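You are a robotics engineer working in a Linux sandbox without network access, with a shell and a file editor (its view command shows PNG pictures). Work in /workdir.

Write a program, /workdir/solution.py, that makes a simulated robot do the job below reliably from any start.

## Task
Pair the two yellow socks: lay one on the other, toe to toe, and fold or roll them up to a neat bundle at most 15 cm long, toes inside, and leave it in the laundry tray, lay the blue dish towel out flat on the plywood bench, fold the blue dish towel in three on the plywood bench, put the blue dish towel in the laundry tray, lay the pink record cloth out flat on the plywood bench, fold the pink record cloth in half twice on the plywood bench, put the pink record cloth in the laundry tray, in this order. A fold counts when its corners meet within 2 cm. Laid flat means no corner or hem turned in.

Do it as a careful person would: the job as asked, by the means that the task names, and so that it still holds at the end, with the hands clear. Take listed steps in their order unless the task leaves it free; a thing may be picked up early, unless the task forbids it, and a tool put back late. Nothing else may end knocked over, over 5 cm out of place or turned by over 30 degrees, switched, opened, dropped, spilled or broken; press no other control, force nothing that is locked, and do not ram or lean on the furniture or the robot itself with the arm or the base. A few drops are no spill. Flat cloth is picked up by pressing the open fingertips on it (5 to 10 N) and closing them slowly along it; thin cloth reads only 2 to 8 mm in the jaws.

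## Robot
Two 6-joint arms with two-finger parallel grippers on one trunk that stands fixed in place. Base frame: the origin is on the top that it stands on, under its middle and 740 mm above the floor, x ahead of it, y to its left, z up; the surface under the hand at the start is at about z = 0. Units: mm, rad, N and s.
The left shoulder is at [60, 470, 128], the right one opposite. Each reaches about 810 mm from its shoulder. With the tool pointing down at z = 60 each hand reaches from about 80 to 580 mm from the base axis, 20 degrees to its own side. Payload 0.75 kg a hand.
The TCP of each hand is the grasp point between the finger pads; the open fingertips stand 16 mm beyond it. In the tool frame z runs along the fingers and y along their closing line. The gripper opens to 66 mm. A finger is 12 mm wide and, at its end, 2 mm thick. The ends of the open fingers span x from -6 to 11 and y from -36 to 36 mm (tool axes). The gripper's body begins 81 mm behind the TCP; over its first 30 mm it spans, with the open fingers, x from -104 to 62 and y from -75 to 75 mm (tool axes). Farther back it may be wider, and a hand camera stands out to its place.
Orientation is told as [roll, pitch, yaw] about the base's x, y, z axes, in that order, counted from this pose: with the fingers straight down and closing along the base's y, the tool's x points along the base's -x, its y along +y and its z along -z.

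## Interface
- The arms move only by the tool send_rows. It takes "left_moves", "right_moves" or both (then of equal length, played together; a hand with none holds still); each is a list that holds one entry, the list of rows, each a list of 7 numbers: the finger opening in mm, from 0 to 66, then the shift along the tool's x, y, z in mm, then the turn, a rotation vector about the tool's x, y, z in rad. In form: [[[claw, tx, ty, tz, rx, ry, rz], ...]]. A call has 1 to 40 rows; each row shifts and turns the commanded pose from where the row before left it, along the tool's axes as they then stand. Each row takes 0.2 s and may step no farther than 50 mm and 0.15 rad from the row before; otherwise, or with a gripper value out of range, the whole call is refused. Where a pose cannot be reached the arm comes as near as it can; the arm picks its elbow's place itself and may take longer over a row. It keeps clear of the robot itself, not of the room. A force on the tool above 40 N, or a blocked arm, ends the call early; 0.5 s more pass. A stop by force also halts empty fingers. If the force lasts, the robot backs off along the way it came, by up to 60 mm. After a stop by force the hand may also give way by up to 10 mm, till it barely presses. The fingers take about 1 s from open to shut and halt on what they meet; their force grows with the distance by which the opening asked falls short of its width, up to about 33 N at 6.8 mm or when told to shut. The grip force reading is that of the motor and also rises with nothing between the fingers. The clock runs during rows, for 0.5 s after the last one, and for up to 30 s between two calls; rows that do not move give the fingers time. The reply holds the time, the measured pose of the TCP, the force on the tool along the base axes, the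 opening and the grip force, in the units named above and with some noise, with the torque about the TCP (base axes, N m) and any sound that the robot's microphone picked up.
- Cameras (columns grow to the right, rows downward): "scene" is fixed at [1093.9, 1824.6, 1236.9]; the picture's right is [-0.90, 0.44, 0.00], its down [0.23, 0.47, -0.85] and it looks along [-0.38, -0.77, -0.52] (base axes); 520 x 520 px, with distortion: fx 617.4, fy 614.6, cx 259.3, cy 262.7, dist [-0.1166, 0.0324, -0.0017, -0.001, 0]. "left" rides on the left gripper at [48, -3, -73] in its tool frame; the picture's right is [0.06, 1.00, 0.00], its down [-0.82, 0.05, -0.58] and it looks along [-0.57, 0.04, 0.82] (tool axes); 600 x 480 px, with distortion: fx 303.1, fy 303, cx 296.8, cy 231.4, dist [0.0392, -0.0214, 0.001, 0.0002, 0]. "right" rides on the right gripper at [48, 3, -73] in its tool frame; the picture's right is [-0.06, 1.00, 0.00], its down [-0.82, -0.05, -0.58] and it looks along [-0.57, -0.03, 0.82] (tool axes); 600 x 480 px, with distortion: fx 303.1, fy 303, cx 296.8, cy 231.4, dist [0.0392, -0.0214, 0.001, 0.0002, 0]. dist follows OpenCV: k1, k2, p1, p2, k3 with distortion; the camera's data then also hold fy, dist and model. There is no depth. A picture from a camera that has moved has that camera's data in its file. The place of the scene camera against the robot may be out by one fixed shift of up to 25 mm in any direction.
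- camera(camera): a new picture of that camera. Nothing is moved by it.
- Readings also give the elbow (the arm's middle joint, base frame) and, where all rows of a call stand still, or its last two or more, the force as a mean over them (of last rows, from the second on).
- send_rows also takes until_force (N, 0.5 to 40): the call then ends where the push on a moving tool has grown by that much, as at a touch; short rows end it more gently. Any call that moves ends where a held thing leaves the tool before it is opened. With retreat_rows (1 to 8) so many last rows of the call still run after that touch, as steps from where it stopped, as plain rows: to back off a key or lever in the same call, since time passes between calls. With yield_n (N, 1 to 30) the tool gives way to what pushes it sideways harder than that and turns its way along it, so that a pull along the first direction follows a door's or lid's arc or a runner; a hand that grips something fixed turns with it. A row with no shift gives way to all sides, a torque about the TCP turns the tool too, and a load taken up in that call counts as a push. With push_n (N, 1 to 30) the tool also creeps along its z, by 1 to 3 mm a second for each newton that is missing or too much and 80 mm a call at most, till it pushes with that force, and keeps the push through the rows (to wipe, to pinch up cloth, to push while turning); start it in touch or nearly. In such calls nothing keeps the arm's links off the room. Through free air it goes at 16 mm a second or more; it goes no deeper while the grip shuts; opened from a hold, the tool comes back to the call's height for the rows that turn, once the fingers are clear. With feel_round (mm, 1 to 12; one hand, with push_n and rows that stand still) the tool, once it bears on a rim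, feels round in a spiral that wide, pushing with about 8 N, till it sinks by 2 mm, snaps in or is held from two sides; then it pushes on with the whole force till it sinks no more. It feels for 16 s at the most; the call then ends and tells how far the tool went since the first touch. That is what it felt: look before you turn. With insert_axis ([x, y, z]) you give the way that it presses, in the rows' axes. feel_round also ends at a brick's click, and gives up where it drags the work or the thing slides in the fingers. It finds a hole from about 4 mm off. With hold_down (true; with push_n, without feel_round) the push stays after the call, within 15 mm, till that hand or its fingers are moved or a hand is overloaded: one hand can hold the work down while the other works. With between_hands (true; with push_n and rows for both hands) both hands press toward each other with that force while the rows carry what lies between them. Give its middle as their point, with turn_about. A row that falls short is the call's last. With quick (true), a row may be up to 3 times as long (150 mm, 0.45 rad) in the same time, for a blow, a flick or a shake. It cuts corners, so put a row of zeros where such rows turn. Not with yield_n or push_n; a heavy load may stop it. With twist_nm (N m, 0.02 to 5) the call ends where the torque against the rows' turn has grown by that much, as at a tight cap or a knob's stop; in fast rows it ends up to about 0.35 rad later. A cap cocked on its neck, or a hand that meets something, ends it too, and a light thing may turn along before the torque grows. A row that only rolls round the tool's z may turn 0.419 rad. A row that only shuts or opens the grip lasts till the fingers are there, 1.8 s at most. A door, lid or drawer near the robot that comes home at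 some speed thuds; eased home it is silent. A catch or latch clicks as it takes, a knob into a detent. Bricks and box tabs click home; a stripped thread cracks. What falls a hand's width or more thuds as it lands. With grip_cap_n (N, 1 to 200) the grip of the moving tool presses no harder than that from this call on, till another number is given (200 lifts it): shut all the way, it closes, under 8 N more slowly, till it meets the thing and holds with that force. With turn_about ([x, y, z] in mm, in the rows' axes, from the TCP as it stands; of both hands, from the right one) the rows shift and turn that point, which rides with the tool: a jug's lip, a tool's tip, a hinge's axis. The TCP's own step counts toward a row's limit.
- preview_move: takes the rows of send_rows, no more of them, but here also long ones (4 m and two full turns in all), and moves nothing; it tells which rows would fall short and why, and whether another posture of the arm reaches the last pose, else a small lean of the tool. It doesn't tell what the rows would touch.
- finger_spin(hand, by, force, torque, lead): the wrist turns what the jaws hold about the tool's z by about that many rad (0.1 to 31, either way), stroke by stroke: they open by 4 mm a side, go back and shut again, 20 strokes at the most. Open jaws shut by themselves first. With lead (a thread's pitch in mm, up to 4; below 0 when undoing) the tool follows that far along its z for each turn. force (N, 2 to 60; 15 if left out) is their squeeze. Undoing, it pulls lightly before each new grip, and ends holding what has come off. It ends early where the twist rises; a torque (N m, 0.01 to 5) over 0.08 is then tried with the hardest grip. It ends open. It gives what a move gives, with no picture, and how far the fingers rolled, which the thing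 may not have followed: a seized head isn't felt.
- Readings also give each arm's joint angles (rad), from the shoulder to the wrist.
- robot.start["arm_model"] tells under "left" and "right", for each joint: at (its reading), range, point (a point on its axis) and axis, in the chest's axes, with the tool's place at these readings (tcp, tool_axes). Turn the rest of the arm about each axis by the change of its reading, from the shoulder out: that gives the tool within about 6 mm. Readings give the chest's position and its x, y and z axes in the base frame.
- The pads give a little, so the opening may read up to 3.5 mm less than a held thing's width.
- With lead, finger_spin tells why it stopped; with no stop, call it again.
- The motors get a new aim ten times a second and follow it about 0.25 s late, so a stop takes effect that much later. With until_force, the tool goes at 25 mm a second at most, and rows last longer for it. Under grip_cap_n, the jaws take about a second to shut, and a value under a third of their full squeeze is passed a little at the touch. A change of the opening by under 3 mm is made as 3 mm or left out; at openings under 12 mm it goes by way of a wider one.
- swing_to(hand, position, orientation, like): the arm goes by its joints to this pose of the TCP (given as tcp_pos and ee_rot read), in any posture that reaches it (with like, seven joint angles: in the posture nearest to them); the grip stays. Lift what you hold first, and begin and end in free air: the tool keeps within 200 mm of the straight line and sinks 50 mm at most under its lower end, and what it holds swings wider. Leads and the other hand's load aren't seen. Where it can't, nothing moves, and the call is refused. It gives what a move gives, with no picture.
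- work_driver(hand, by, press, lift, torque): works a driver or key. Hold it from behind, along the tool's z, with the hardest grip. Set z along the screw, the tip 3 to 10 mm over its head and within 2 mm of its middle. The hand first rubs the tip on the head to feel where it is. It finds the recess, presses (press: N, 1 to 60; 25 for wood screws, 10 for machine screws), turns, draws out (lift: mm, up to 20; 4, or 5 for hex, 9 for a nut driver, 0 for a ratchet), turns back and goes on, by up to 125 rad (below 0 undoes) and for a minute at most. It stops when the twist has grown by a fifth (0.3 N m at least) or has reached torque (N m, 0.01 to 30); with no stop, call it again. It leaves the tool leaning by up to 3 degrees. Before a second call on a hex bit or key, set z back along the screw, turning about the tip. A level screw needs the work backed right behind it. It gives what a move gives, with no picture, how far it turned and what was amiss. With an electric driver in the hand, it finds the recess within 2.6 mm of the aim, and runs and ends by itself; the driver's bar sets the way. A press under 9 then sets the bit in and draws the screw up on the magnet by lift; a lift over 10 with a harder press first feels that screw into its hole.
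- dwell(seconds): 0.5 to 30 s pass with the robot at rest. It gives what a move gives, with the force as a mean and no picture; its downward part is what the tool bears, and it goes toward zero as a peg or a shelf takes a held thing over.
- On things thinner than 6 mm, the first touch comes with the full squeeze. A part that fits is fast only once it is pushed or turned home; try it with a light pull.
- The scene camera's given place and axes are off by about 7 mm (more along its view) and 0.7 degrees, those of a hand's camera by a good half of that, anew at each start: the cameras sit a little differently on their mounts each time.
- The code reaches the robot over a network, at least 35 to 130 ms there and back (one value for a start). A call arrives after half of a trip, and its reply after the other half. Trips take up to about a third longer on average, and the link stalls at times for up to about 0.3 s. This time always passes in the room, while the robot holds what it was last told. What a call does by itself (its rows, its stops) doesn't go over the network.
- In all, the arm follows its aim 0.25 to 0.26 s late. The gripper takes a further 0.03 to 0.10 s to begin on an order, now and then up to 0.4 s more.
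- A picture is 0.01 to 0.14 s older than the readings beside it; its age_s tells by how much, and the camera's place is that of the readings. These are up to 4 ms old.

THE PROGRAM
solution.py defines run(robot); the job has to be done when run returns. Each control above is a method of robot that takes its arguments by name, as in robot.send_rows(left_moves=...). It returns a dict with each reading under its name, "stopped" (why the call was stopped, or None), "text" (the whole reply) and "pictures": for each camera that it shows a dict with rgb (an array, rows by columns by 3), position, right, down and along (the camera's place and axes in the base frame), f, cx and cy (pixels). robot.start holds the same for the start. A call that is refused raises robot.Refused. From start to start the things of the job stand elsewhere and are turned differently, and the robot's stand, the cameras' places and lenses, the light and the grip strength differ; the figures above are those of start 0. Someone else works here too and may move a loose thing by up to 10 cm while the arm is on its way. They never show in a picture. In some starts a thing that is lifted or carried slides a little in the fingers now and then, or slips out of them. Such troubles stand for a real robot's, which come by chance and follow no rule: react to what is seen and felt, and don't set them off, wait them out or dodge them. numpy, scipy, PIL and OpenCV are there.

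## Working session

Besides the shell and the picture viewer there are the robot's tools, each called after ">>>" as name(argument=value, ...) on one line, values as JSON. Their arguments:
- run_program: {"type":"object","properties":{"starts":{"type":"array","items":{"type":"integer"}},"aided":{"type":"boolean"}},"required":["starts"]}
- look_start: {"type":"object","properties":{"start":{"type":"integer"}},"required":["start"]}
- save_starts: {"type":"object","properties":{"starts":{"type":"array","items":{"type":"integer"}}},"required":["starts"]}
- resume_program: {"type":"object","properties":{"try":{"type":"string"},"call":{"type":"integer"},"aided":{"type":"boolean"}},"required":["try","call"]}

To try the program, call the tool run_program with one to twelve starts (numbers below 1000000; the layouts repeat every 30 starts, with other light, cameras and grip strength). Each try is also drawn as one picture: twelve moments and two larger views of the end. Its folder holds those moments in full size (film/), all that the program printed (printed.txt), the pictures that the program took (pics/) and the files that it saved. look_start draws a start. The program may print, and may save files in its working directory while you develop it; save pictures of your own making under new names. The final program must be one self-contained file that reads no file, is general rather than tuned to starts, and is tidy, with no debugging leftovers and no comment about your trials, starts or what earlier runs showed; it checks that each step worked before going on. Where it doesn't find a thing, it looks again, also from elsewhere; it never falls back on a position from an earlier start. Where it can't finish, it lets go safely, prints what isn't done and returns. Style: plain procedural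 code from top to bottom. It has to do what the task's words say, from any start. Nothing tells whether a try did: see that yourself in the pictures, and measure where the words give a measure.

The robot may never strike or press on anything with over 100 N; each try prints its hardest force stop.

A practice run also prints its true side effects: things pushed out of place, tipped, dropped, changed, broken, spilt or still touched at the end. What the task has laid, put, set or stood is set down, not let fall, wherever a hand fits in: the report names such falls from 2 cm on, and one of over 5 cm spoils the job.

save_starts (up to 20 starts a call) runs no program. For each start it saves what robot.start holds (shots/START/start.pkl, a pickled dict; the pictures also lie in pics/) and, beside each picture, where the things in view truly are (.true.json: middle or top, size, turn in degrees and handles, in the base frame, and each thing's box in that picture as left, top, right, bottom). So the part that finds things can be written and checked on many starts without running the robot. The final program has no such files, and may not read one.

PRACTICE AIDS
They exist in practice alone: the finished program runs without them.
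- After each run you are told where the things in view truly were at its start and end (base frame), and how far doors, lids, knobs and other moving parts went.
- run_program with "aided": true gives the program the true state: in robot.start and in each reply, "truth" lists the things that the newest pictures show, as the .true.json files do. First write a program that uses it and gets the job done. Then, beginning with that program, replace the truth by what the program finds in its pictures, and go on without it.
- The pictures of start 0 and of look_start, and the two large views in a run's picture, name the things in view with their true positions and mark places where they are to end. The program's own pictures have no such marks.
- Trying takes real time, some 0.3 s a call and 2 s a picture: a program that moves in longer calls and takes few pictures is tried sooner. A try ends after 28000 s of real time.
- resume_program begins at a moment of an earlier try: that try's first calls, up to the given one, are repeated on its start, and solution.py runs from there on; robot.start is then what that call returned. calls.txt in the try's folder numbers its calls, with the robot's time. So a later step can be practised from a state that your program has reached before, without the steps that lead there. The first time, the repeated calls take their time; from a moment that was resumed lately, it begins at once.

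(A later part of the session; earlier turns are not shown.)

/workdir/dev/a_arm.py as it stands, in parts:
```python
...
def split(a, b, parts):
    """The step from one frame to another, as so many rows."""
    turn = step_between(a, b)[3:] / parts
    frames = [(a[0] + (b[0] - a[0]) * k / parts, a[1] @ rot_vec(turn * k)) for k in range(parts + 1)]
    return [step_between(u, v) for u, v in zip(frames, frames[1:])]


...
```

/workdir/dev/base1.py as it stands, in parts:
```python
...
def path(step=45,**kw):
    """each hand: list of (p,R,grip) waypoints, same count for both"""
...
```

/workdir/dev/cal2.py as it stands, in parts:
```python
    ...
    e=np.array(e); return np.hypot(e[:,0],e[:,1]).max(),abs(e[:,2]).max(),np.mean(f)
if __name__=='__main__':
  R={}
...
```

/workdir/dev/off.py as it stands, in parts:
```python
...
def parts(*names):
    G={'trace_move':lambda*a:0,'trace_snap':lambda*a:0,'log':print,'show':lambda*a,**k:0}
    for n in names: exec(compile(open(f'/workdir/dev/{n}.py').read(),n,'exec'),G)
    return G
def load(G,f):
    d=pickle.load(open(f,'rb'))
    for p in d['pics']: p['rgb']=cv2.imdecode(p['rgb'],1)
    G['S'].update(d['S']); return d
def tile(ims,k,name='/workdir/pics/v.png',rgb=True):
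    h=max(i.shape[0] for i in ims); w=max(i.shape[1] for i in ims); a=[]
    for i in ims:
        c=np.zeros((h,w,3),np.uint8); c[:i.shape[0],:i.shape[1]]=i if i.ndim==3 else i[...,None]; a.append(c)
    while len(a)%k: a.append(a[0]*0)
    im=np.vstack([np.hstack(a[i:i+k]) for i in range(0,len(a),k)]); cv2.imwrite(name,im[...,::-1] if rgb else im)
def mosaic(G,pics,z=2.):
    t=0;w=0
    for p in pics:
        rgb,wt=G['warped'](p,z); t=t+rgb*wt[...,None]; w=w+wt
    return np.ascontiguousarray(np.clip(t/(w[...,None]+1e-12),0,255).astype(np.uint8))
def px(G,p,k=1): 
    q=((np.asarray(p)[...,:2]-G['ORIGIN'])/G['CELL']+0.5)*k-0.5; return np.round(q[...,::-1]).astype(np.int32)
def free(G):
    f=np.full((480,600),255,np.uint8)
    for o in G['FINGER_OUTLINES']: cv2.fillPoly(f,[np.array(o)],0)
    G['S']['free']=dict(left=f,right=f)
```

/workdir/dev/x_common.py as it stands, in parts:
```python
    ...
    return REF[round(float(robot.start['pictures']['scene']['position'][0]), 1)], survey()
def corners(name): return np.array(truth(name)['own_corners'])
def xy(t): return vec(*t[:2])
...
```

```bash
cd /workdir; cat > dev/mos.py <<'E'
"""mos.py RUN_DIR name lo hi [scale] [step]: top-view mosaics of the saved looks with the true corners"""
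import sys,glob; sys.path.insert(0,'/workdir/dev')
from off import *
G=parts('a_arm','b_cam','d_see'); free(G)
def one(f,name,k,box):
    d=load(G,f); m=mosaic(G,d['pics']); m=np.clip(255*(m/255.)**0.75,0,255).astype(np.uint8)
    m=cv2.resize(m,None,fx=k,fy=k,interpolation=cv2.INTER_CUBIC)
    for n,v in d['truth'].items():
        if name in n:
            for t in v:
                for i,c in enumerate(t.get('own_corners',[])):
                    cv2.circle(m,tuple(px(G,c,k).tolist()),3,(255,0,0),1); cv2.putText(m,str(i),tuple((px(G,c,k)+[4,-3]).tolist()),0,0.4,(255,0,0),1)
    a,b=px(G,box[:2],k),px(G,box[2:],k); m=np.ascontiguousarray(m[a[1]:b[1],a[0]:b[0]])
    cv2.putText(m,f.split('/')[-2][4:]+' '+f.split('/')[-1][:4],(3,14),0,0.5,(0,255,0),1); return m
if __name__=='__main__':
    name=sys.argv[1]; k=float(sys.argv[2]); box=[60,-330,700,330]; ims=[]
    for a in sys.argv[3:]:
        if a.startswith('box='): box=[float(v) for v in a[4:].split(',')]; continue
        run,sel=a.split(':'); fs=sorted(glob.glob(f'/workdir/runs/{run}/v*.pkl'))
        idx=[]
        for s in sel.split(','):
            if '-' in s[1:]: lo,hi=s.split('-'); idx+=list(range(int(lo),min(int(hi),len(fs))+1))
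            else: idx.append(int(s) if int(s)>0 else len(fs)+1+int(s))
        ims+=[one(fs[i-1],name,k,box) for i in idx]
    tile(ims,min(len(ims),max(1,1900//ims[0].shape[1])))
E
python3 dev/mos.py blue 1.1 010_start6:3,5,7,9,11,13,15,18 010_start0:3,5,7,9,11,13,18
```

```text
(no output)
```

View /workdir/pics/v.png

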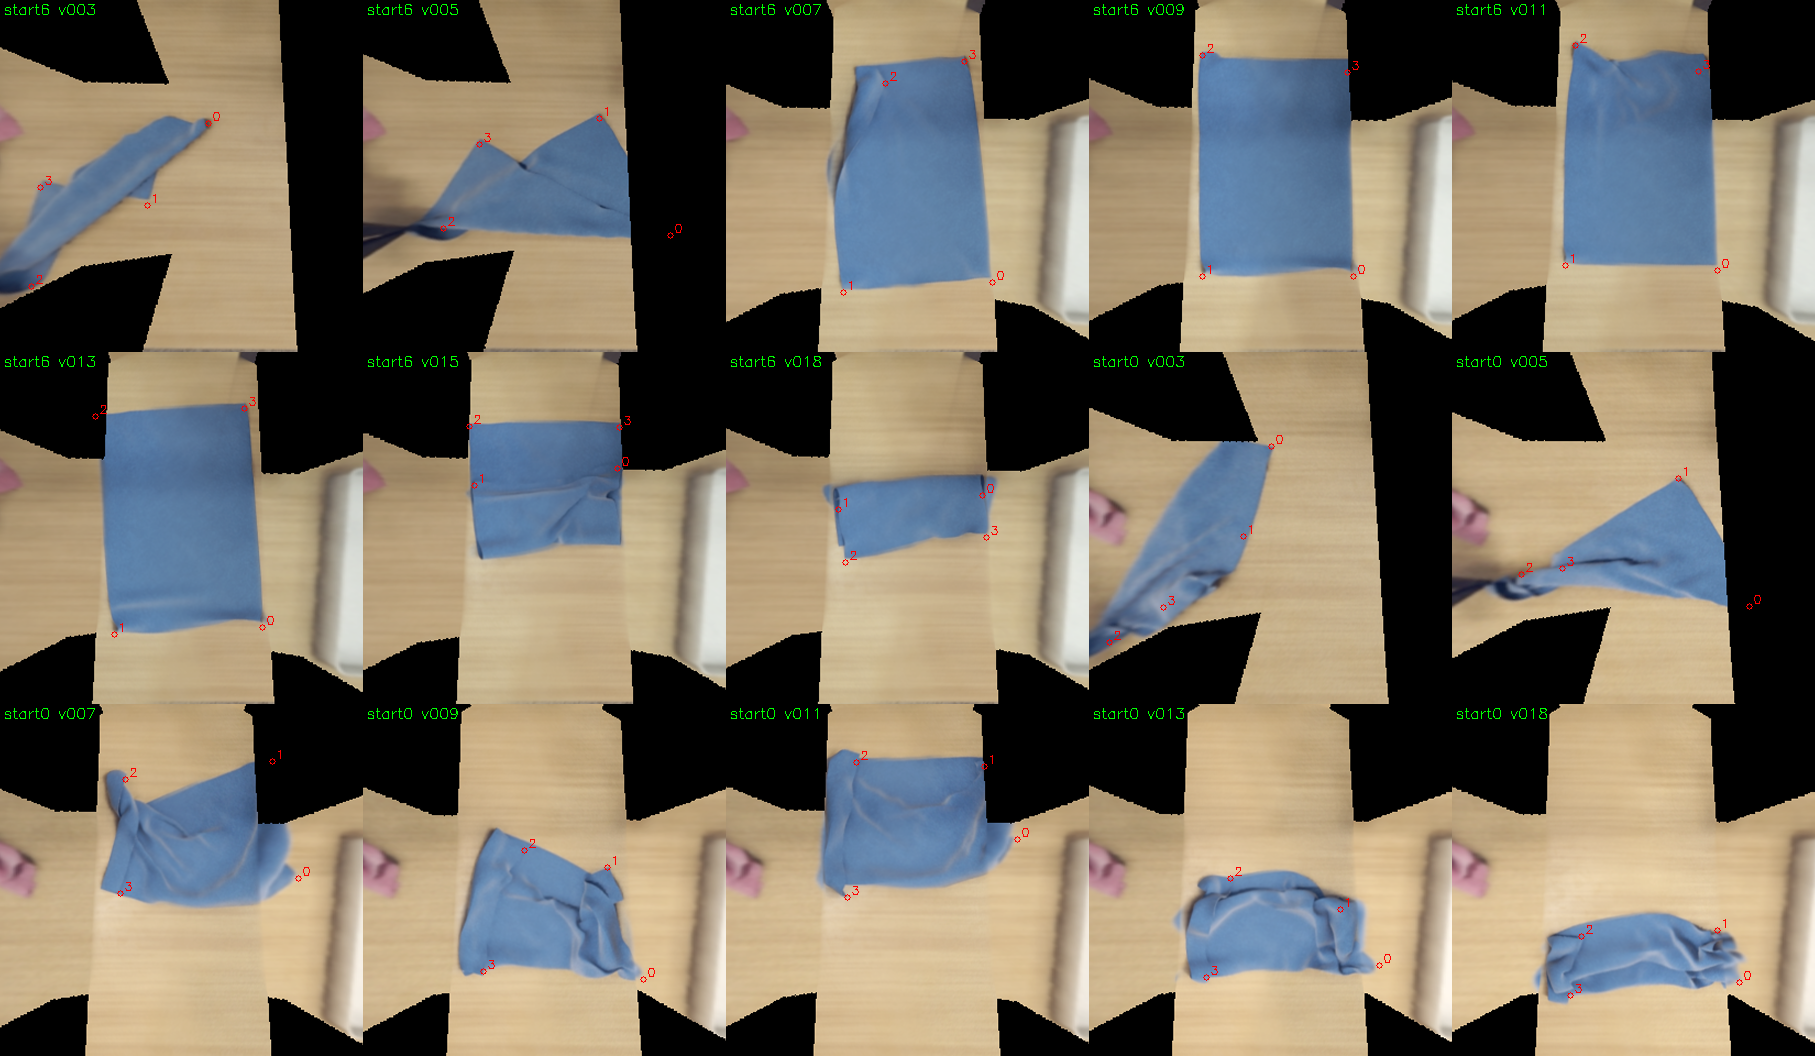

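```bash
cd /workdir; for s in 1 4 7 10 3; do echo == $s; grep -a -E "RES|refine|Error|GiveUp" runs/010_start$s/log.txt | tail -n +3 | sed 's/np.float64//g; s/array//g' | cut -c1-200; done; python3 dev/mos.py pink 1.0 box=60,-380,680,280 010_start1:3,5,7,9,-1 010_start4:3,5,7,9,-1 010_start7:3,5,7,9,11 010_start10:3,5,7,9,11
```

```text
== 1
RES tip [ 333. -166.] [((3.1), (1.31))]
RES tip view 2 [[313, -353, 1], [290, -291, 1], [306, -155, 1], [298, -281, 20]] open 0.26 top 53.0
RES pinch 56 {'right': 'err=[ 1. -2.] z=2 F=15.2 1.7/12.2 dt=5.6 -> 1.7/11.3'}
RES trail True length 293 tip [328. -73.] hand [ 425. -350.] view 3 [[307, -112, 2], [323, -71, 1], [372, -207, 2], [349, -325, 1]] open 0.51 top 40.0
RES tip [326. -74.] [((0.9), (1.75))]
RES tip view 4 [[307, -112, 2], [323, -71, 1], [373, -207, 2], [344, -324, 1]] open 0.52 top 31.0
RES pinch 56 {'right': 'err=[ 0. -3.] z=1 F=12.6 2.3/4.0 dt=5.6 T1 2.3/4.7 -> 2.0/3.7'}
RES trail True length 316 tip [324. -50.] hand [ 423. -350.] view 5 [[290, -278, 1], [423, -346, 31], [355, -217, 1], [316, -45, 6]] open 0.72 top 51.0
RES tip [319. -47.] [((0.6), (1.67))]
RES tip view 6 [[290, -278, 1], [431, -347, 11], [355, -217, 1], [316, -45, 6]] open 0.73 top 34.0
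RES pinch 56 {'right': 'err=[-0. -2.] z=-0 F=11.6 4.1/3.7 dt=5.6 T2 2.3/4.1 -> 2.3/4.8'}
RES trail True length 278 tip [ 297. -105.] hand [ 423. -353.] view 7 [[363, -209, 1], [316, -119, 1], [442, -272, 2], [424, -349, 42]] open 0.46 top 44.0
RES tip [ 291. -105.] [((2.6), (2.21))]
RES tip view 8 [[363, -209, 1], [316, -119, 1], [442, -272, 2], [426, -350, 17]] open 0.47 top 38.0
RES pinch 56 {'right': 'err=[ 2. -3.] z=0 F=16.3 4.1/3.9 dt=5.5 T3 4.1/4.6 -> 1.7/30.6'}
RES trail True length 268 tip [355. -93.] hand [ 425. -351.] view 9 [[299, -209, 1], [445, -331, 38], [413, -206, 1], [325, -132, 1]] open 0.61 top 61.0
RES tip [ 419. -334.] []
RES tip view 10 [[298, -210, 1], [460, -340, 3], [414, -204, 1], [326, -132, 1]] open 0.65 top 35.0
    raise GiveUp('the %s hand cannot reach %s' % (hand, np.round(xy)))
<run_path>.GiveUp: the left hand cannot reach [ 433. -329.]
== 4
RES tip [ 328. -149.] [((8.8), (0.7))]
RES tip view 2 [[418, -360, 1], [374, -311, 1], [328, -147, 1], [316, -234, 29]] open 0.32 top 41.0
RES pinch 56 {'right': 'err=[ 0. -2.] z=1 F=13.3 4.0/4.0 dt=1.6 T2 1.8/24.5 -> 1.8/25.3'}
RES trail True length 293 tip [ 228. -131.] hand [ 420. -353.] view 3 [[221, -141, 12], [420, -141, 1], [419, -354, 30], [319, -156, 10]] open 0.42 top 42.0
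RES tip [ 223. -135.] [((8.0), (0.82))]
RES tip view 4 [[221, -141, 12], [420, -141, 1], [423, -363, 16], [319, -157, 10]] open 0.43 top 25.0
RES pinch 56 {'right': 'err=[2. 1.] z=2 F=18.2 7.6/22.7 dt=2.0 -> 2.2/9.4'}
RES trail True length 257 tip [ 310. -115.] hand [ 419. -348.] view 5 [[425, -344, 56], [356, -166, 4], [313, -113, 5], [380, -208, 1]] open 0.38 top 56.0
RES tip [ 318. -114.] [((5.8), (0.92))]
RES tip view 6 [[436, -395, 19], [356, -166, 3], [313, -113, 5], [380, -208, 1]] open 0.4 top 20.0
RES pinch 56 {'right': 'err=[ 2. -2.] z=2 F=14.5 3.8/4.6 dt=5.6 T3 3.8/4.3 -> 2.0/25.4'}
RES trail True length 274 tip [ 295. -107.] hand [ 422. -350.] view 7 [[286, -118, 18], [370, -155, 17], [407, -361, 42], [324, -217, 1]] open 0.4 top 55.0
RES tip [ 289. -109.] [((17.7), (0.44))]
RES tip view 8 [[286, -118, 18], [371, -154, 17], [411, -392, 10], [324, -218, 1]] open 0.42 top 23.0
RES pinch 56 {'right': 'err=[ 0. -2.] z=2 F=16.6 2.3/25.0 dt=1.6 -> 2.2/25.3'}
RES trail True length 281 tip [299. -99.] hand [ 427. -350.] view 9 [[429, -348, 61], [329, -179, 14], [291, -101, 8], [396, -163, 1]] open 0.37 top 63.0
RES tip [ 341. -300.] []
RES tip view 10 [[448, -400, 19], [329, -179, 14], [291, -101, 8], [396, -162, 1]] open 0.4 top 23.0
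    raise GiveUp('the %s hand cannot reach %s' % (hand, np.round(xy)))
<run_path>.GiveUp: the left hand cannot reach [ 355. -296.]
== 7
RES tip [ 378. -160.] []
RES tip view 2 [[409, -364, 1], [386, -307, 1], [420, -170, 1], [344, -284, 41]] open 0.31 top 50.0
RES pinch 56 {'right': 'err=[ 0. -2.] z=0 F=16.4 1.9/33.3 dt=1.9 -> 1.9/33.1'}
RES trail True length 268 tip [ 258. -141.] hand [ 424. -351.] view 3 [[282, -150, 1], [377, -159, 1], [458, -305, 35], [340, -219, 2]] open 0.54 top 50.0
RES tip [ 249. -151.] [((0.5), (1.66))]
RES tip view 4 [[282, -150, 1], [377, -159, 1], [493, -372, 14], [341, -219, 1]] open 0.58 top 26.0
RES pinch 56 {'right': 'err=[ 1. -1.] z=0 F=18.2 4.8/6.2 dt=5.5 T0 4.8/6.2 -> 2.6/33.5'}
RES trail True length 276 tip [ 277. -113.] hand [ 424. -348.] view 5 [[445, -337, 45], [438, -260, 1], [270, -117, 5], [358, -211, 1]] open 0.45 top 57.0
RES tip [ 269. -119.] [((0.6), (1.59))]
RES tip view 6 [[434, -348, 15], [438, -260, 1], [270, -116, 5], [358, -211, 1]] open 0.5 top 25.0
RES pinch 56 {'right': 'err=[ 2. -2.] z=0 F=16.3 2.6/6.9 dt=5.5 T1 2.6/6.4 -> 2.2/5.9'}
RES trail True length 293 tip [294. -86.] hand [ 422. -349.] view 7 [[277, -91, 17], [358, -246, 1], [433, -344, 48], [297, -208, 1]] open 0.42 top 48.0
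RES tip [280. -91.] [((0.7), (1.49))]
RES tip view 8 [[277, -91, 17], [358, -246, 1], [437, -366, 24], [297, -208, 1]] open 0.43 top 28.0
RES pinch 56 {'right': 'err=[1. 0.] z=0 F=12.9 1.9/8.8 dt=1.7 T2 1.7/33.2 -> 1.7/33.1'}
RES trail True length 292 tip [298. -85.] hand [ 423. -348.] view 9 [[415, -353, 51], [294, -164, 12], [328, -106, 2], [396, -202, 2]] open 0.45 top 51.0
RES tip [ 275. -170.] []
RES tip view 10 [[431, -379, 23], [294, -164, 12], [328, -106, 2], [396, -201, 1]] open 0.48 top 30.0
RES pinch 56 {'left': 'err=[ 1. -2.] z=6 F=9.3 2.0/33.1 dt=2.4 -> 1.9/32.8'}
RES diagonal 426.6128628581508
RES diag held view 10 [[97, 206, 6], [185, 230, 219], [135, 284, 169], [186, 230, 27]] open 0.12 top 235.0
IndexError: list index out of range
== 10
RES tip [ 376. -188.] []
RES tip view 2 [[433, -381, 1], [389, -321, 1], [408, -197, 1], [407, -308, 18]] open 0.29 top 47.0
RES pinch 56 {'right': 'err=[ 0. -2.] z=1 F=10.3 2.1/9.6 dt=5.6 T0 2.1/9.8 -> 2.1/9.9'}
RES trail True length 300 tip [270. -91.] hand [ 424. -348.] view 3 [[267, -88, 1], [350, -163, 1], [447, -333, 30], [365, -228, 1]] open 0.48 top 46.0
RES tip [270. -87.] [((0.9), (1.58))]
RES tip view 4 [[267, -88, 1], [350, -163, 1], [463, -378, 15], [365, -228, 1]] open 0.52 top 33.0
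RES pinch 56 {'right': 'err=[ 1. -2.] z=-0 F=13.6 2.1/8.8 dt=5.7 T1 2.1/9.3 -> 2.1/8.7'}
RES trail True length 295 tip [341. -69.] hand [ 424. -351.] view 5 [[422, -357, 43], [334, -211, 2], [336, -65, 1], [287, -195, 1]] open 0.43 top 53.0
RES tip [336. -65.] [((0.6), (1.51))]
RES tip view 6 [[426, -398, 13], [334, -211, 2], [336, -65, 1], [285, -196, 1]] open 0.44 top 34.0
RES pinch 56 {'right': 'err=[ 2. -2.] z=-1 F=13.4 4.4/2.7 dt=5.6 T2 4.4/2.9 -> 1.8/23.5'}
RES trail True length 264 tip [ 285. -124.] hand [ 423. -349.] view 7 [[307, -135, 1], [398, -143, 3], [431, -350, 37], [289, -211, 16]] open 0.44 top 48.0
RES tip [ 282. -119.] [((0.6), (1.66))]
RES tip view 8 [[307, -135, 1], [397, -143, 3], [444, -366, 2], [290, -212, 16]] open 0.47 top 30.0
RES pinch 56 {'right': 'err=[ 1. -1.] z=1 F=17.2 4.7/6.2 dt=5.6 T3 4.7/6.3 -> 1.8/23.9'}
RES trail True length 294 tip [286. -91.] hand [ 424. -350.] view 9 [[417, -327, 36], [302, -140, 10], [296, -94, 1], [421, -199, 1]] open 0.4 top 43.0
RES tip [ 291. -190.] []
RES tip view 10 [[393, -375, 17], [303, -140, 9], [296, -94, 1], [421, -199, 1]] open 0.42 top 23.0
RES pinch 56 {'left': 'err=[ 2. -1.] z=8 F=8.2 1.8/23.9 dt=1.6 -> 1.8/24.0'}
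RES diagonal 429.88826783387594
RES diag held view 10 [[100, 193, 44], [141, 284, 240], [138, 320, 176], [121, 229, 85]] open 0.15 top 240.0
RES diag laid view 11 [[342, 102, 1], [474, 262, 74], [426, 307, 44], [349, 183, 14]] open 0.29 top 74.0
RES cands [(([341., 105.]), 338, (0.5))] [ 469. -208.]
    refine left [ 1. -2.] 0.4
RES pinch 50 {'left': 'err=[-2.  1.] z=3 F=9.7 1.8/24.0 dt=1.4 -> 1.8/23.5'}
RES gap 298.47194844314413
RES held view 12 [[477, 158, 303], [534, 257, 90], [423, 179, 10], [419, 200, 63]] open 0.14 top 303.0
RES put [([193., 162.,  10.]), ([ 192., -143.,    8.])]
RES laid area 25112.0 view 13 [[172, 161, 9], [395, 260, 21], [407, 162, 16], [369, 201, 1]] open 0.39 top 38.0
    refine left [  7. -32.] 2.3
RES pinch 50 {'left': 'err=[-1. -0.] z=4 F=12.5 2.1/23.6 dt=1.6 -> 2.1/23.7', 'right': 'err=[ 6. -3.] z=3 F=12.7 1.3/24.3 dt=1.6 -> 1.3/24.2'}
RES gap 173.39448827453387
RES held view 14 [[188, 68, 69], [153, 110, 306], [152, -48, 256], [181, 96, 225]] open 0.14 top 313.0
RES put [([425.,  95.,  11.]), ([426., -76.,  11.])]
RES laid area 27272.0 view 15 [[221, 69, 20], [458, 124, 17], [436, -37, 1], [373, 104, 1]] open 0.39 top 27.0
    raise GiveUp('a hand was stopped on its way')
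<run_path>.GiveUp: a hand was stopped on its way
== 3
RES pinch 60 {'right': 'err=[-2. -1.] z=2 F=18.2 8.7/28.0 dt=2.0 -> 2.7/11.7'}
RES tip [ 522. -181.] [((7.9), (0.77))]
RES tip view 2 [[550, -447, 1], [510, -336, 1], [518, -180, 1], [544, -315, 45]] open 0.21 top 71.0
RES pinch 56 {'right': 'err=[-3. -1.] z=2 F=7.9 1.3/27.9 dt=1.6 -> 1.1/28.1'}
    raise GiveUp('a hand was stopped on its way')
<run_path>.GiveUp: a hand was stopped on its way
```

View /workdir/pics/v.png

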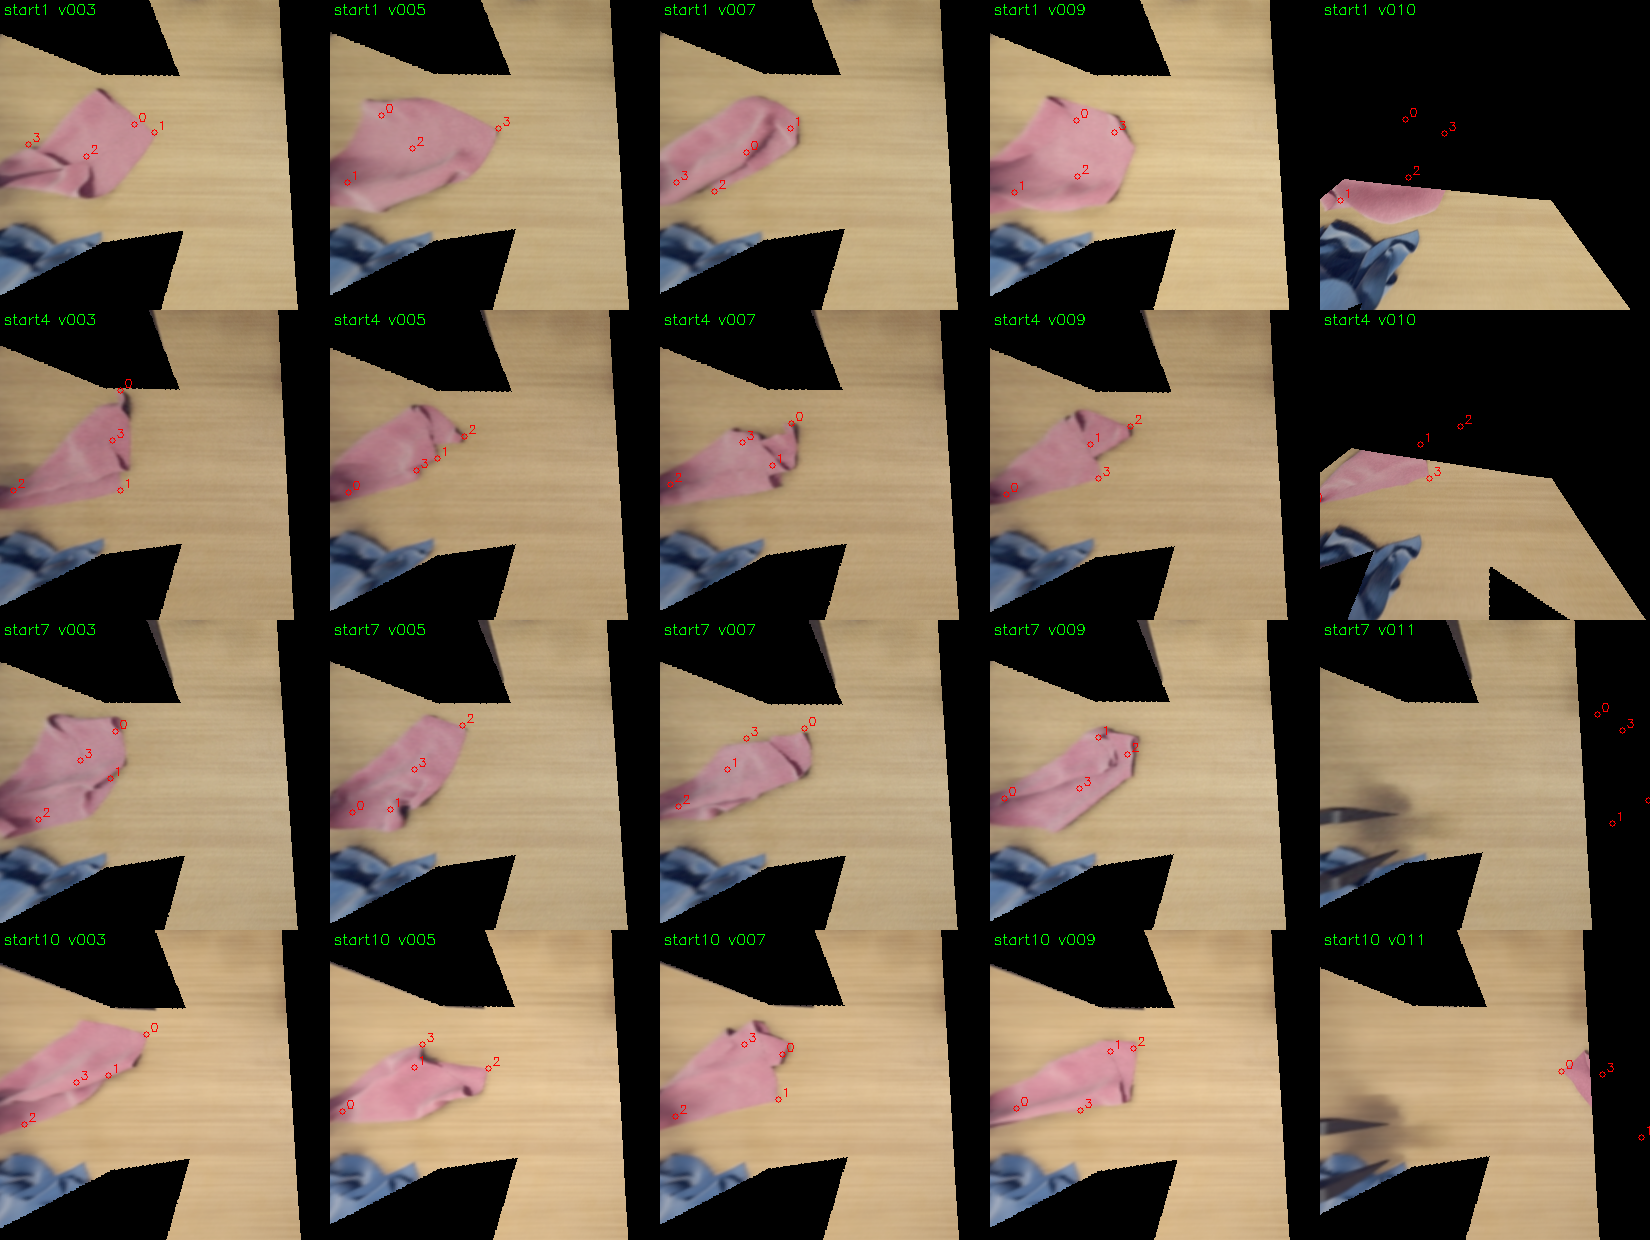

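```bash
cd /workdir; for s in 2 5 8 11; do echo == $s; grep -a -E "RES pinch|RES hung|Error|GiveUp|RES the|failed" runs/010_start$s/log.txt | sed 's/np.float64//g; s/array//g' | cut -c1-170; done; python3 dev/mos.py sock 1.0 box=100,-260,700,280 010_start2:2-7 010_start5:2-5,-1 010_start8:2-7 010_start11:2-8
```

```text
== 2
RES pinch 56 {'left': 'err=[0. 2.] z=3 F=16.8 3.8/5.1 dt=5.6 T1 3.8/5.5 -> 1.9/33.0'}
RES hung by 1 left yaw -0.00 view 1 [[477, -115, 6], [652, 10, 2], [621, 232, 3], [547, 217, 6]] open 1.0 top 10.0 [[265, -210, 57], [270, -158, 181], [261, -157, 357], [
RES pinch 56 {'right': 'err=[ 2. -1.] z=3 F=12.2 4.5/6.5 dt=5.6 T2 3.5/33.5 -> 3.2/32.6'}
RES hung by 0 right yaw -0.00 view 2 [[477, -115, 6], [652, 10, 2], [621, 232, 3], [547, 217, 6]] open 1.0 top 10.0 [[260, 234, 366], [323, 235, 223], [257, 273, 55], [27
RES pinch 56 {'left': 'err=[1. 0.] z=1 F=11.8 2.9/33.1 dt=1.6 -> 2.6/33.1'}
RES hung by 1 left yaw -0.00 view 3 [[477, -115, 6], [652, 10, 2], [621, 232, 3], [547, 217, 6]] open 1.0 top 10.0 [[254, -183, 75], [289, -139, 192], [258, -175, 366], [
RES pinch 56 {'right': 'err=[ 3. -2.] z=2 F=11.1 3.8/33.1 dt=2.3 -> 3.5/33.2'}
RES hung by 0 right yaw -0.00 view 4 [[477, -115, 6], [652, 10, 2], [621, 232, 3], [547, 217, 6]] open 1.0 top 10.0 [[260, 229, 366], [311, 250, 234], [256, 266, 72], [28
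RES pinch 50 {'left': 'err=[-1.  2.] z=1 F=10.0 2.2/33.1 dt=2.1 -> 2.2/33.1', 'right': 'err=[2. 0.] z=3 F=11.8 2.9/32.8 dt=2.1 -> 2.6/33.3'}
RES pinch 56 {'left': 'err=[1. 0.] z=4 F=12.1 7.7/21.6 dt=1.9 -> 7.4/21.6'}
RES pinch 66 {'left': 'err=[2. 1.] z=5 F=11.7 7.7/32.5 dt=1.6 -> 7.7/32.6'}
RES hung view 7 [[328, 397, 181], [428, 373, 81], [369, 392, 182], [314, 395, 192]] open 0.15 top 213.0 [[320, 382, 221], [379, 349, 74], [328, 387, 184], [349, 386, 191]
== 5
RES pinch 48 {'left': 'err=[ 1. -1.] z=6 F=24.1 2.3/21.5 dt=1.3 -> 2.3/22.0'}
RES hung by 1 left yaw -3.14 view 1 [[427, 178, 6], [602, 54, 2], [572, -168, 3], [498, -154, 6]] open 1.0 top 10.0 [[251, 266, 47], [304, 188, 177], [290, 206, 382], [25
RES pinch 48 {'left': 'err=[1. 2.] z=4 F=12.6 3.8/22.2 dt=2.4 -> 3.4/22.2'}
RES hung by 0 left yaw -0.00 view 2 [[427, 178, 6], [602, 54, 2], [572, -168, 3], [498, -154, 6]] open 1.0 top 10.0 [[265, -194, 353], [326, -211, 243], [238, -204, 61], 
RES pinch 42 {'left': 'err=[-1.  2.] z=4 F=11.3 4.2/7.8 dt=5.5 T2 3.4/22.0 -> 3.4/21.9', 'right': 'err=[ 1. -2.] z=-0 F=11.3 2.3/22.0 dt=5.5 -> 2.3/22.2'}
RES pinch 48 {'left': 'err=[0. 1.] z=5 F=15.5 6.1/16.6 dt=1.8 -> 6.1/16.3'}
RES pinch 66 {'left': 'err=[ 0. -1.] z=10 F=17.6 6.1/22.0 dt=5.5 -> 6.1/21.7'}
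RES hung view 5 [[402, 488, 209], [451, 510, 49], [404, 476, 188], [369, 492, 198]] open 0.13 top 210.0 [[382, 497, 218], [464, 536, 36], [414, 414, 8], [376, 418, 6]] op
== 8
RES pinch 66 {'left': 'err=[2. 1.] z=3 F=9.1 8.3/29.3 dt=2.2 -> 8.3/28.8'}
RES hung by 0 left yaw -0.00 view 1 [[493, -112, 6], [656, 29, 2], [605, 247, 3], [533, 225, 6]] open 1.0 top 10.0 [[270, 233, 373], [220, 234, 309], [208, 266, 308], [25
RES pinch 66 {'left': 'err=[ 4. -2.] z=2 F=9.9 7.0/11.4 dt=5.6 T3 6.0/25.2 -> 5.7/25.0'}
RES hung by 1 left yaw -0.00 view 2 [[493, -112, 6], [656, 29, 2], [605, 247, 3], [533, 225, 6]] open 1.0 top 10.0 [[286, -164, 173], [297, -192, 371], [297, -187, 398], 
RES pinch 66 {'right': 'err=[-1. -2.] z=1 F=7.1 4.4/32.8 dt=2.4 -> 4.4/33.7'}
RES hung by 0 right yaw -0.00 view 3 [[493, -112, 6], [656, 29, 2], [605, 247, 3], [533, 225, 6]] open 1.0 top 10.0 [[271, 233, 375], [333, 262, 249], [264, 232, 78], [23
RES pinch 66 {'left': 'err=[1. 2.] z=-0 F=10.5 3.4/33.5 dt=2.6 -> 3.1/32.7'}
RES hung by 1 left yaw -0.00 view 4 [[493, -112, 6], [656, 29, 2], [605, 247, 3], [533, 225, 6]] open 1.0 top 10.0 [[246, -229, 74], [312, -184, 213], [281, -164, 364], [
RES pinch 60 {'left': 'err=[1. 2.] z=0 F=9.9 3.1/32.9 dt=5.6 -> 3.1/33.1', 'right': 'err=[-1.  0.] z=2 F=9.5 3.9/10.1 dt=5.6 T0 3.9/10.2 -> 3.9/9.6'}
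RES pinch 66 {'left': 'err=[1. 2.] z=1 F=13.5 6.0/31.4 dt=2.6 -> 6.0/30.9'}
RES pinch 66 {'left': 'err=[ 1. -2.] z=6 F=19.1 5.7/26.2 dt=2.8 -> 5.2/24.5'}
RES hung view 7 [[444, 376, 210], [500, 361, 43], [456, 392, 188], [417, 398, 195]] open 0.13 top 216.0 [[442, 367, 188], [448, 339, 15], [456, 377, 183], [428, 416, 159]
== 11
RES pinch 50 {'left': 'err=[-3.  0.] z=2 F=9.3 2.7/33.1 dt=1.4 -> 2.7/33.0', 'right': 'err=[ 2. -2.] z=-0 F=8.3 2.3/33.0 dt=1.4 -> 2.3/32.7'}
RES pinch 56 {'left': 'err=[ 3. -2.] z=3 F=26.4 6.8/28.6 dt=2.0 -> 6.8/28.6'}
RES hung by 0 left yaw -0.00 view 2 [[548, 222, 7], [423, 82, 3], [446, -132, 3], [516, -113, 6]] open 0.92 top 17.0 [[262, -175, 366], [338, -190, 321], [281, -204, 147]
RES pinch 56 {'right': 'err=[1. 1.] z=0 F=13.2 3.8/32.9 dt=2.1 -> 3.4/32.7'}
RES hung by 1 right yaw 3.14 view 3 [[548, 222, 7], [423, 82, 3], [446, -132, 3], [516, -113, 6]] open 0.92 top 17.0 [[216, 255, 62], [276, 185, 202], [267, 235, 368], [2
RES pinch 56 {'left': 'err=[0. 1.] z=2 F=8.0 3.4/32.7 dt=2.0 -> 3.4/32.5'}
RES hung by 0 left yaw -3.14 view 4 [[548, 222, 7], [423, 82, 3], [446, -132, 3], [516, -113, 6]] open 0.92 top 17.0 [[272, -173, 377], [228, -178, 210], [287, -166, 50],
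RES pinch 56 {'right': 'err=[ 3. -2.] z=-0 F=12.3 3.0/34.0 dt=1.4 -> 2.7/33.1'}
RES hung by 1 right yaw -0.00 view 5 [[548, 222, 7], [423, 82, 3], [446, -132, 3], [516, -113, 6]] open 0.92 top 17.0 [[281, 310, 73], [284, 208, 182], [249, 230, 347], [
RES pinch 50 {'left': 'err=[-1. -0.] z=0 F=12.8 3.8/12.0 dt=5.6 -> 3.8/11.3', 'right': 'err=[ 1. -4.] z=-1 F=9.4 2.3/32.8 dt=5.6 -> 2.3/33.0'}
RES pinch 56 {'left': 'err=[ 2. -2.] z=4 F=15.3 6.1/20.9 dt=2.0 -> 5.3/32.8'}
RES pinch 66 {'left': 'err=[ 1. -1.] z=9 F=12.0 7.6/26.1 dt=2.2 -> 7.2/25.2'}
RES hung view 8 [[369, 490, 187], [297, 545, 121], [365, 502, 207], [425, 498, 179]] open 0.18 top 240.0 [[413, 486, 215], [377, 560, 90], [378, 506, 199], [413, 492, 179
```

View /workdir/pics/v.png

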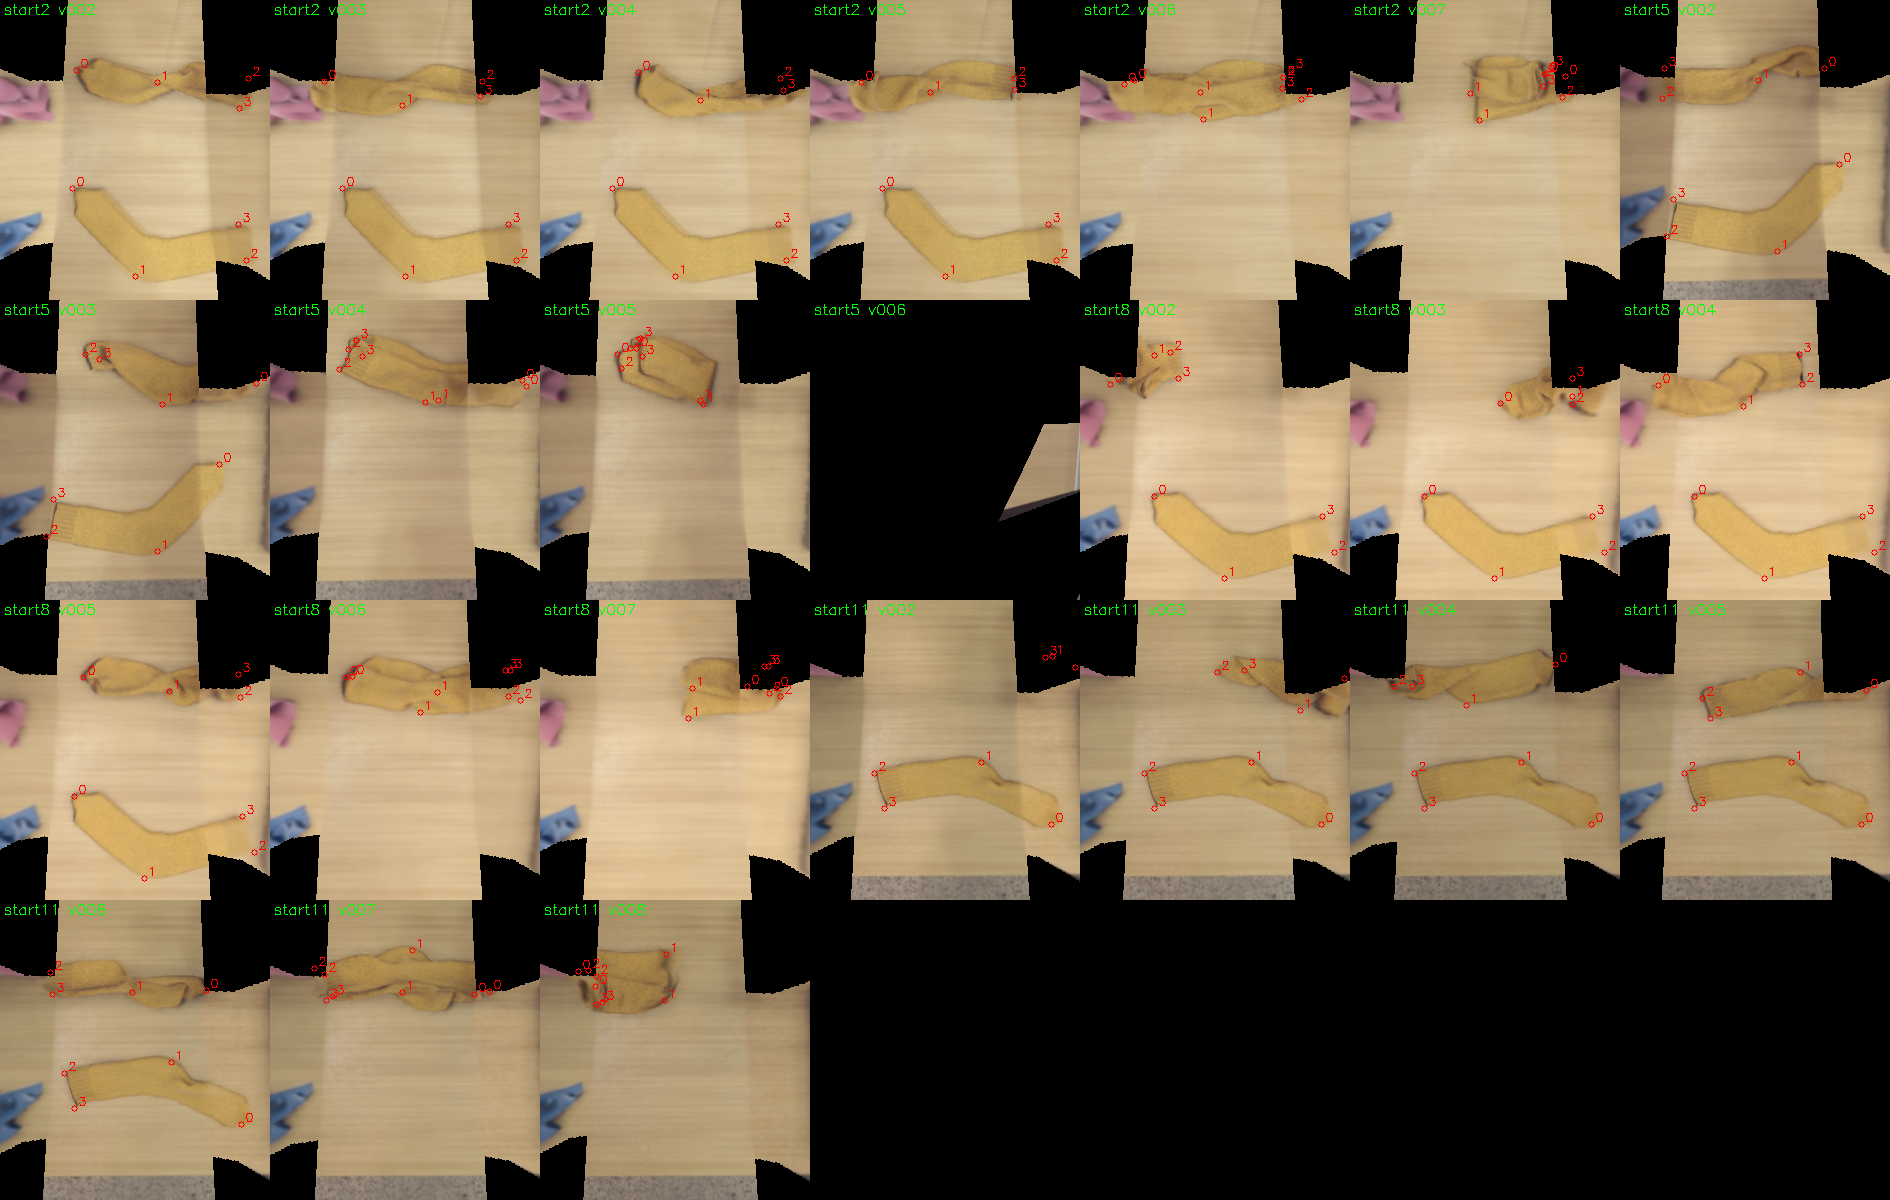

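```bash
cd /workdir; which gcc cc g++ clang tcc; for s in 2 5 8 11; do echo == $s; grep -a -E "RES hung by|RES trailed" runs/010_start$s/log.txt | python3 -c "
import sys,re
for l in sys.stdin:
    a=re.findall(r'\[\[.*?\]\] open [\d.]+',l); 
    x=min(a,key=lambda t:eval(t.split(' open')[0])[1][0]); print(l[4:30].split(' view')[0],x)
"; done; ls runs/010_start2/pics | grep scene; python3 - <<'E'
import cv2,glob,numpy as np
ims=[]
for s in (2,5,8,11):
    for f in sorted(glob.glob(f'/workdir/runs/010_start{s}/pics/*scene.png'))[1:]:
        im=cv2.imread(f)[130:360,150:350]; im=np.clip(255*(im/255.)**0.7,0,255).astype(np.uint8); im=cv2.resize(im,None,fx=1.55,fy=1.55,interpolation=cv2.INTER_CUBIC); cv2.putText(im,f'{s} '+f.split('/')[-1][:3],(3,14),0,0.5,(0,255,0),1); ims.append(im)
while len(ims)%6: ims.append(ims[0]*0)
cv2.imwrite('/workdir/pics/v.png',np.vstack([np.hstack(ims[i:i+6]) for i in range(0,len(ims),6)]))
E
```

```text
== 2
hung by 1 left yaw -0.00 v [[265, -210, 57], [270, -158, 181], [261, -157, 357], [284, -148, 368]] open 0.19
trailed [[239, -108, 12], [263, 54, 1], [256, 236, 2], [315, 218, 8]] open 0.76
hung by 0 right yaw -0.00  [[260, 234, 366], [323, 235, 223], [257, 273, 55], [279, 322, 82]] open 0.18
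trailed [[262, -153, 15], [310, 4, 1], [262, 163, 2], [291, 160, 11]] open 0.75
hung by 1 left yaw -0.00 v [[254, -183, 75], [289, -139, 192], [258, -175, 366], [281, -168, 379]] open 0.17
trailed [[245, -64, 13], [299, 61, 1], [255, 220, 17], [281, 226, 18]] open 0.71
hung by 0 right yaw -0.00  [[260, 229, 366], [311, 250, 234], [256, 266, 72], [281, 283, 87]] open 0.19
trailed [[265, -158, 15], [283, -19, 1], [255, 149, 2], [278, 147, 6]] open 0.71
== 5
hung by 1 left yaw -3.14 v [[251, 266, 47], [304, 188, 177], [290, 206, 382], [257, 214, 380]] open 0.19
trailed [[237, 147, 10], [260, 17, 1], [295, -175, 2], [236, -172, 6]] open 0.67
hung by 0 left yaw -0.00 v [[265, -194, 353], [326, -211, 243], [238, -204, 61], [228, -156, 85]] open 0.19
trailed [[266, 253, 3], [307, 65, 1], [209, -90, 9], [218, -62, 2]] open 0.86
== 8
hung by 0 left yaw -0.00 v [[270, 233, 373], [220, 234, 309], [208, 266, 308], [255, 281, 309]] open 0.2
trailed [[267, -200, 3], [210, -113, 1], [205, -81, 2], [255, -64, 2]] open 0.41
hung by 1 left yaw -0.00 v [[286, -164, 173], [297, -192, 371], [297, -187, 398], [251, -185, 384]] open 0.15
trailed [[306, 40, 7], [291, 183, 21], [307, 183, 10], [256, 183, 38]] open 0.47
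hung by 0 right yaw -0.00  [[271, 233, 375], [333, 262, 249], [264, 232, 78], [237, 275, 99]] open 0.17
trailed [[270, -185, 6], [311, -14, 10], [268, 105, 10], [208, 98, 9]] open 0.77
hung by 1 left yaw -0.00 v [[246, -229, 74], [312, -184, 213], [281, -164, 364], [256, -167, 359]] open 0.16
trailed [[254, -94, 12], [282, 78, 1], [294, 221, 5], [247, 216, 3]] open 0.69
== 11
hung by 0 left yaw -0.00 v [[262, -175, 366], [338, -190, 321], [281, -204, 147], [240, -166, 169]] open 0.2
trailed [[255, 267, 7], [319, 180, 1], [245, 14, 9], [239, 67, 1]] open 0.59
hung by 1 right yaw 3.14 v [[216, 255, 62], [276, 185, 202], [267, 235, 368], [277, 265, 370]] open 0.14
trailed [[227, 150, 9], [310, -28, 1], [271, -173, 18], [271, -135, 19]] open 0.78
hung by 0 left yaw -3.14 v [[272, -173, 377], [228, -178, 210], [287, -166, 50], [331, -165, 70]] open 0.15
trailed [[279, 232, 15], [243, 99, 2], [297, -97, 2], [336, -81, 6]] open 0.76
hung by 1 right yaw -0.00  [[281, 310, 73], [284, 208, 182], [249, 230, 347], [275, 232, 370]] open 0.2
trailed [[279, 152, 8], [284, 3, 1], [243, -160, 2], [287, -156, 8]] open 0.65
000_scene.json
000_scene.png
034_scene.json
034_scene.png
053_scene.json
053_scene.png
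071_scene.json
071_scene.png
088_scene.json
088_scene.png
133_scene.json
133_scene.pngwhich: no gcc in (/usr/local/sbin:/usr/local/bin:/usr/sbin:/usr/bin:/sbin:/bin)
which: no cc in (/usr/local/sbin:/usr/local/bin:/usr/sbin:/usr/bin:/sbin:/bin)
which: no g++ in (/usr/local/sbin:/usr/local/bin:/usr/sbin:/usr/bin:/sbin:/bin)
which: no clang in (/usr/local/sbin:/usr/local/bin:/usr/sbin:/usr/bin:/sbin:/bin)
which: no tcc in (/usr/local/sbin:/usr/local/bin:/usr/sbin:/usr/bin:/sbin:/bin)
```

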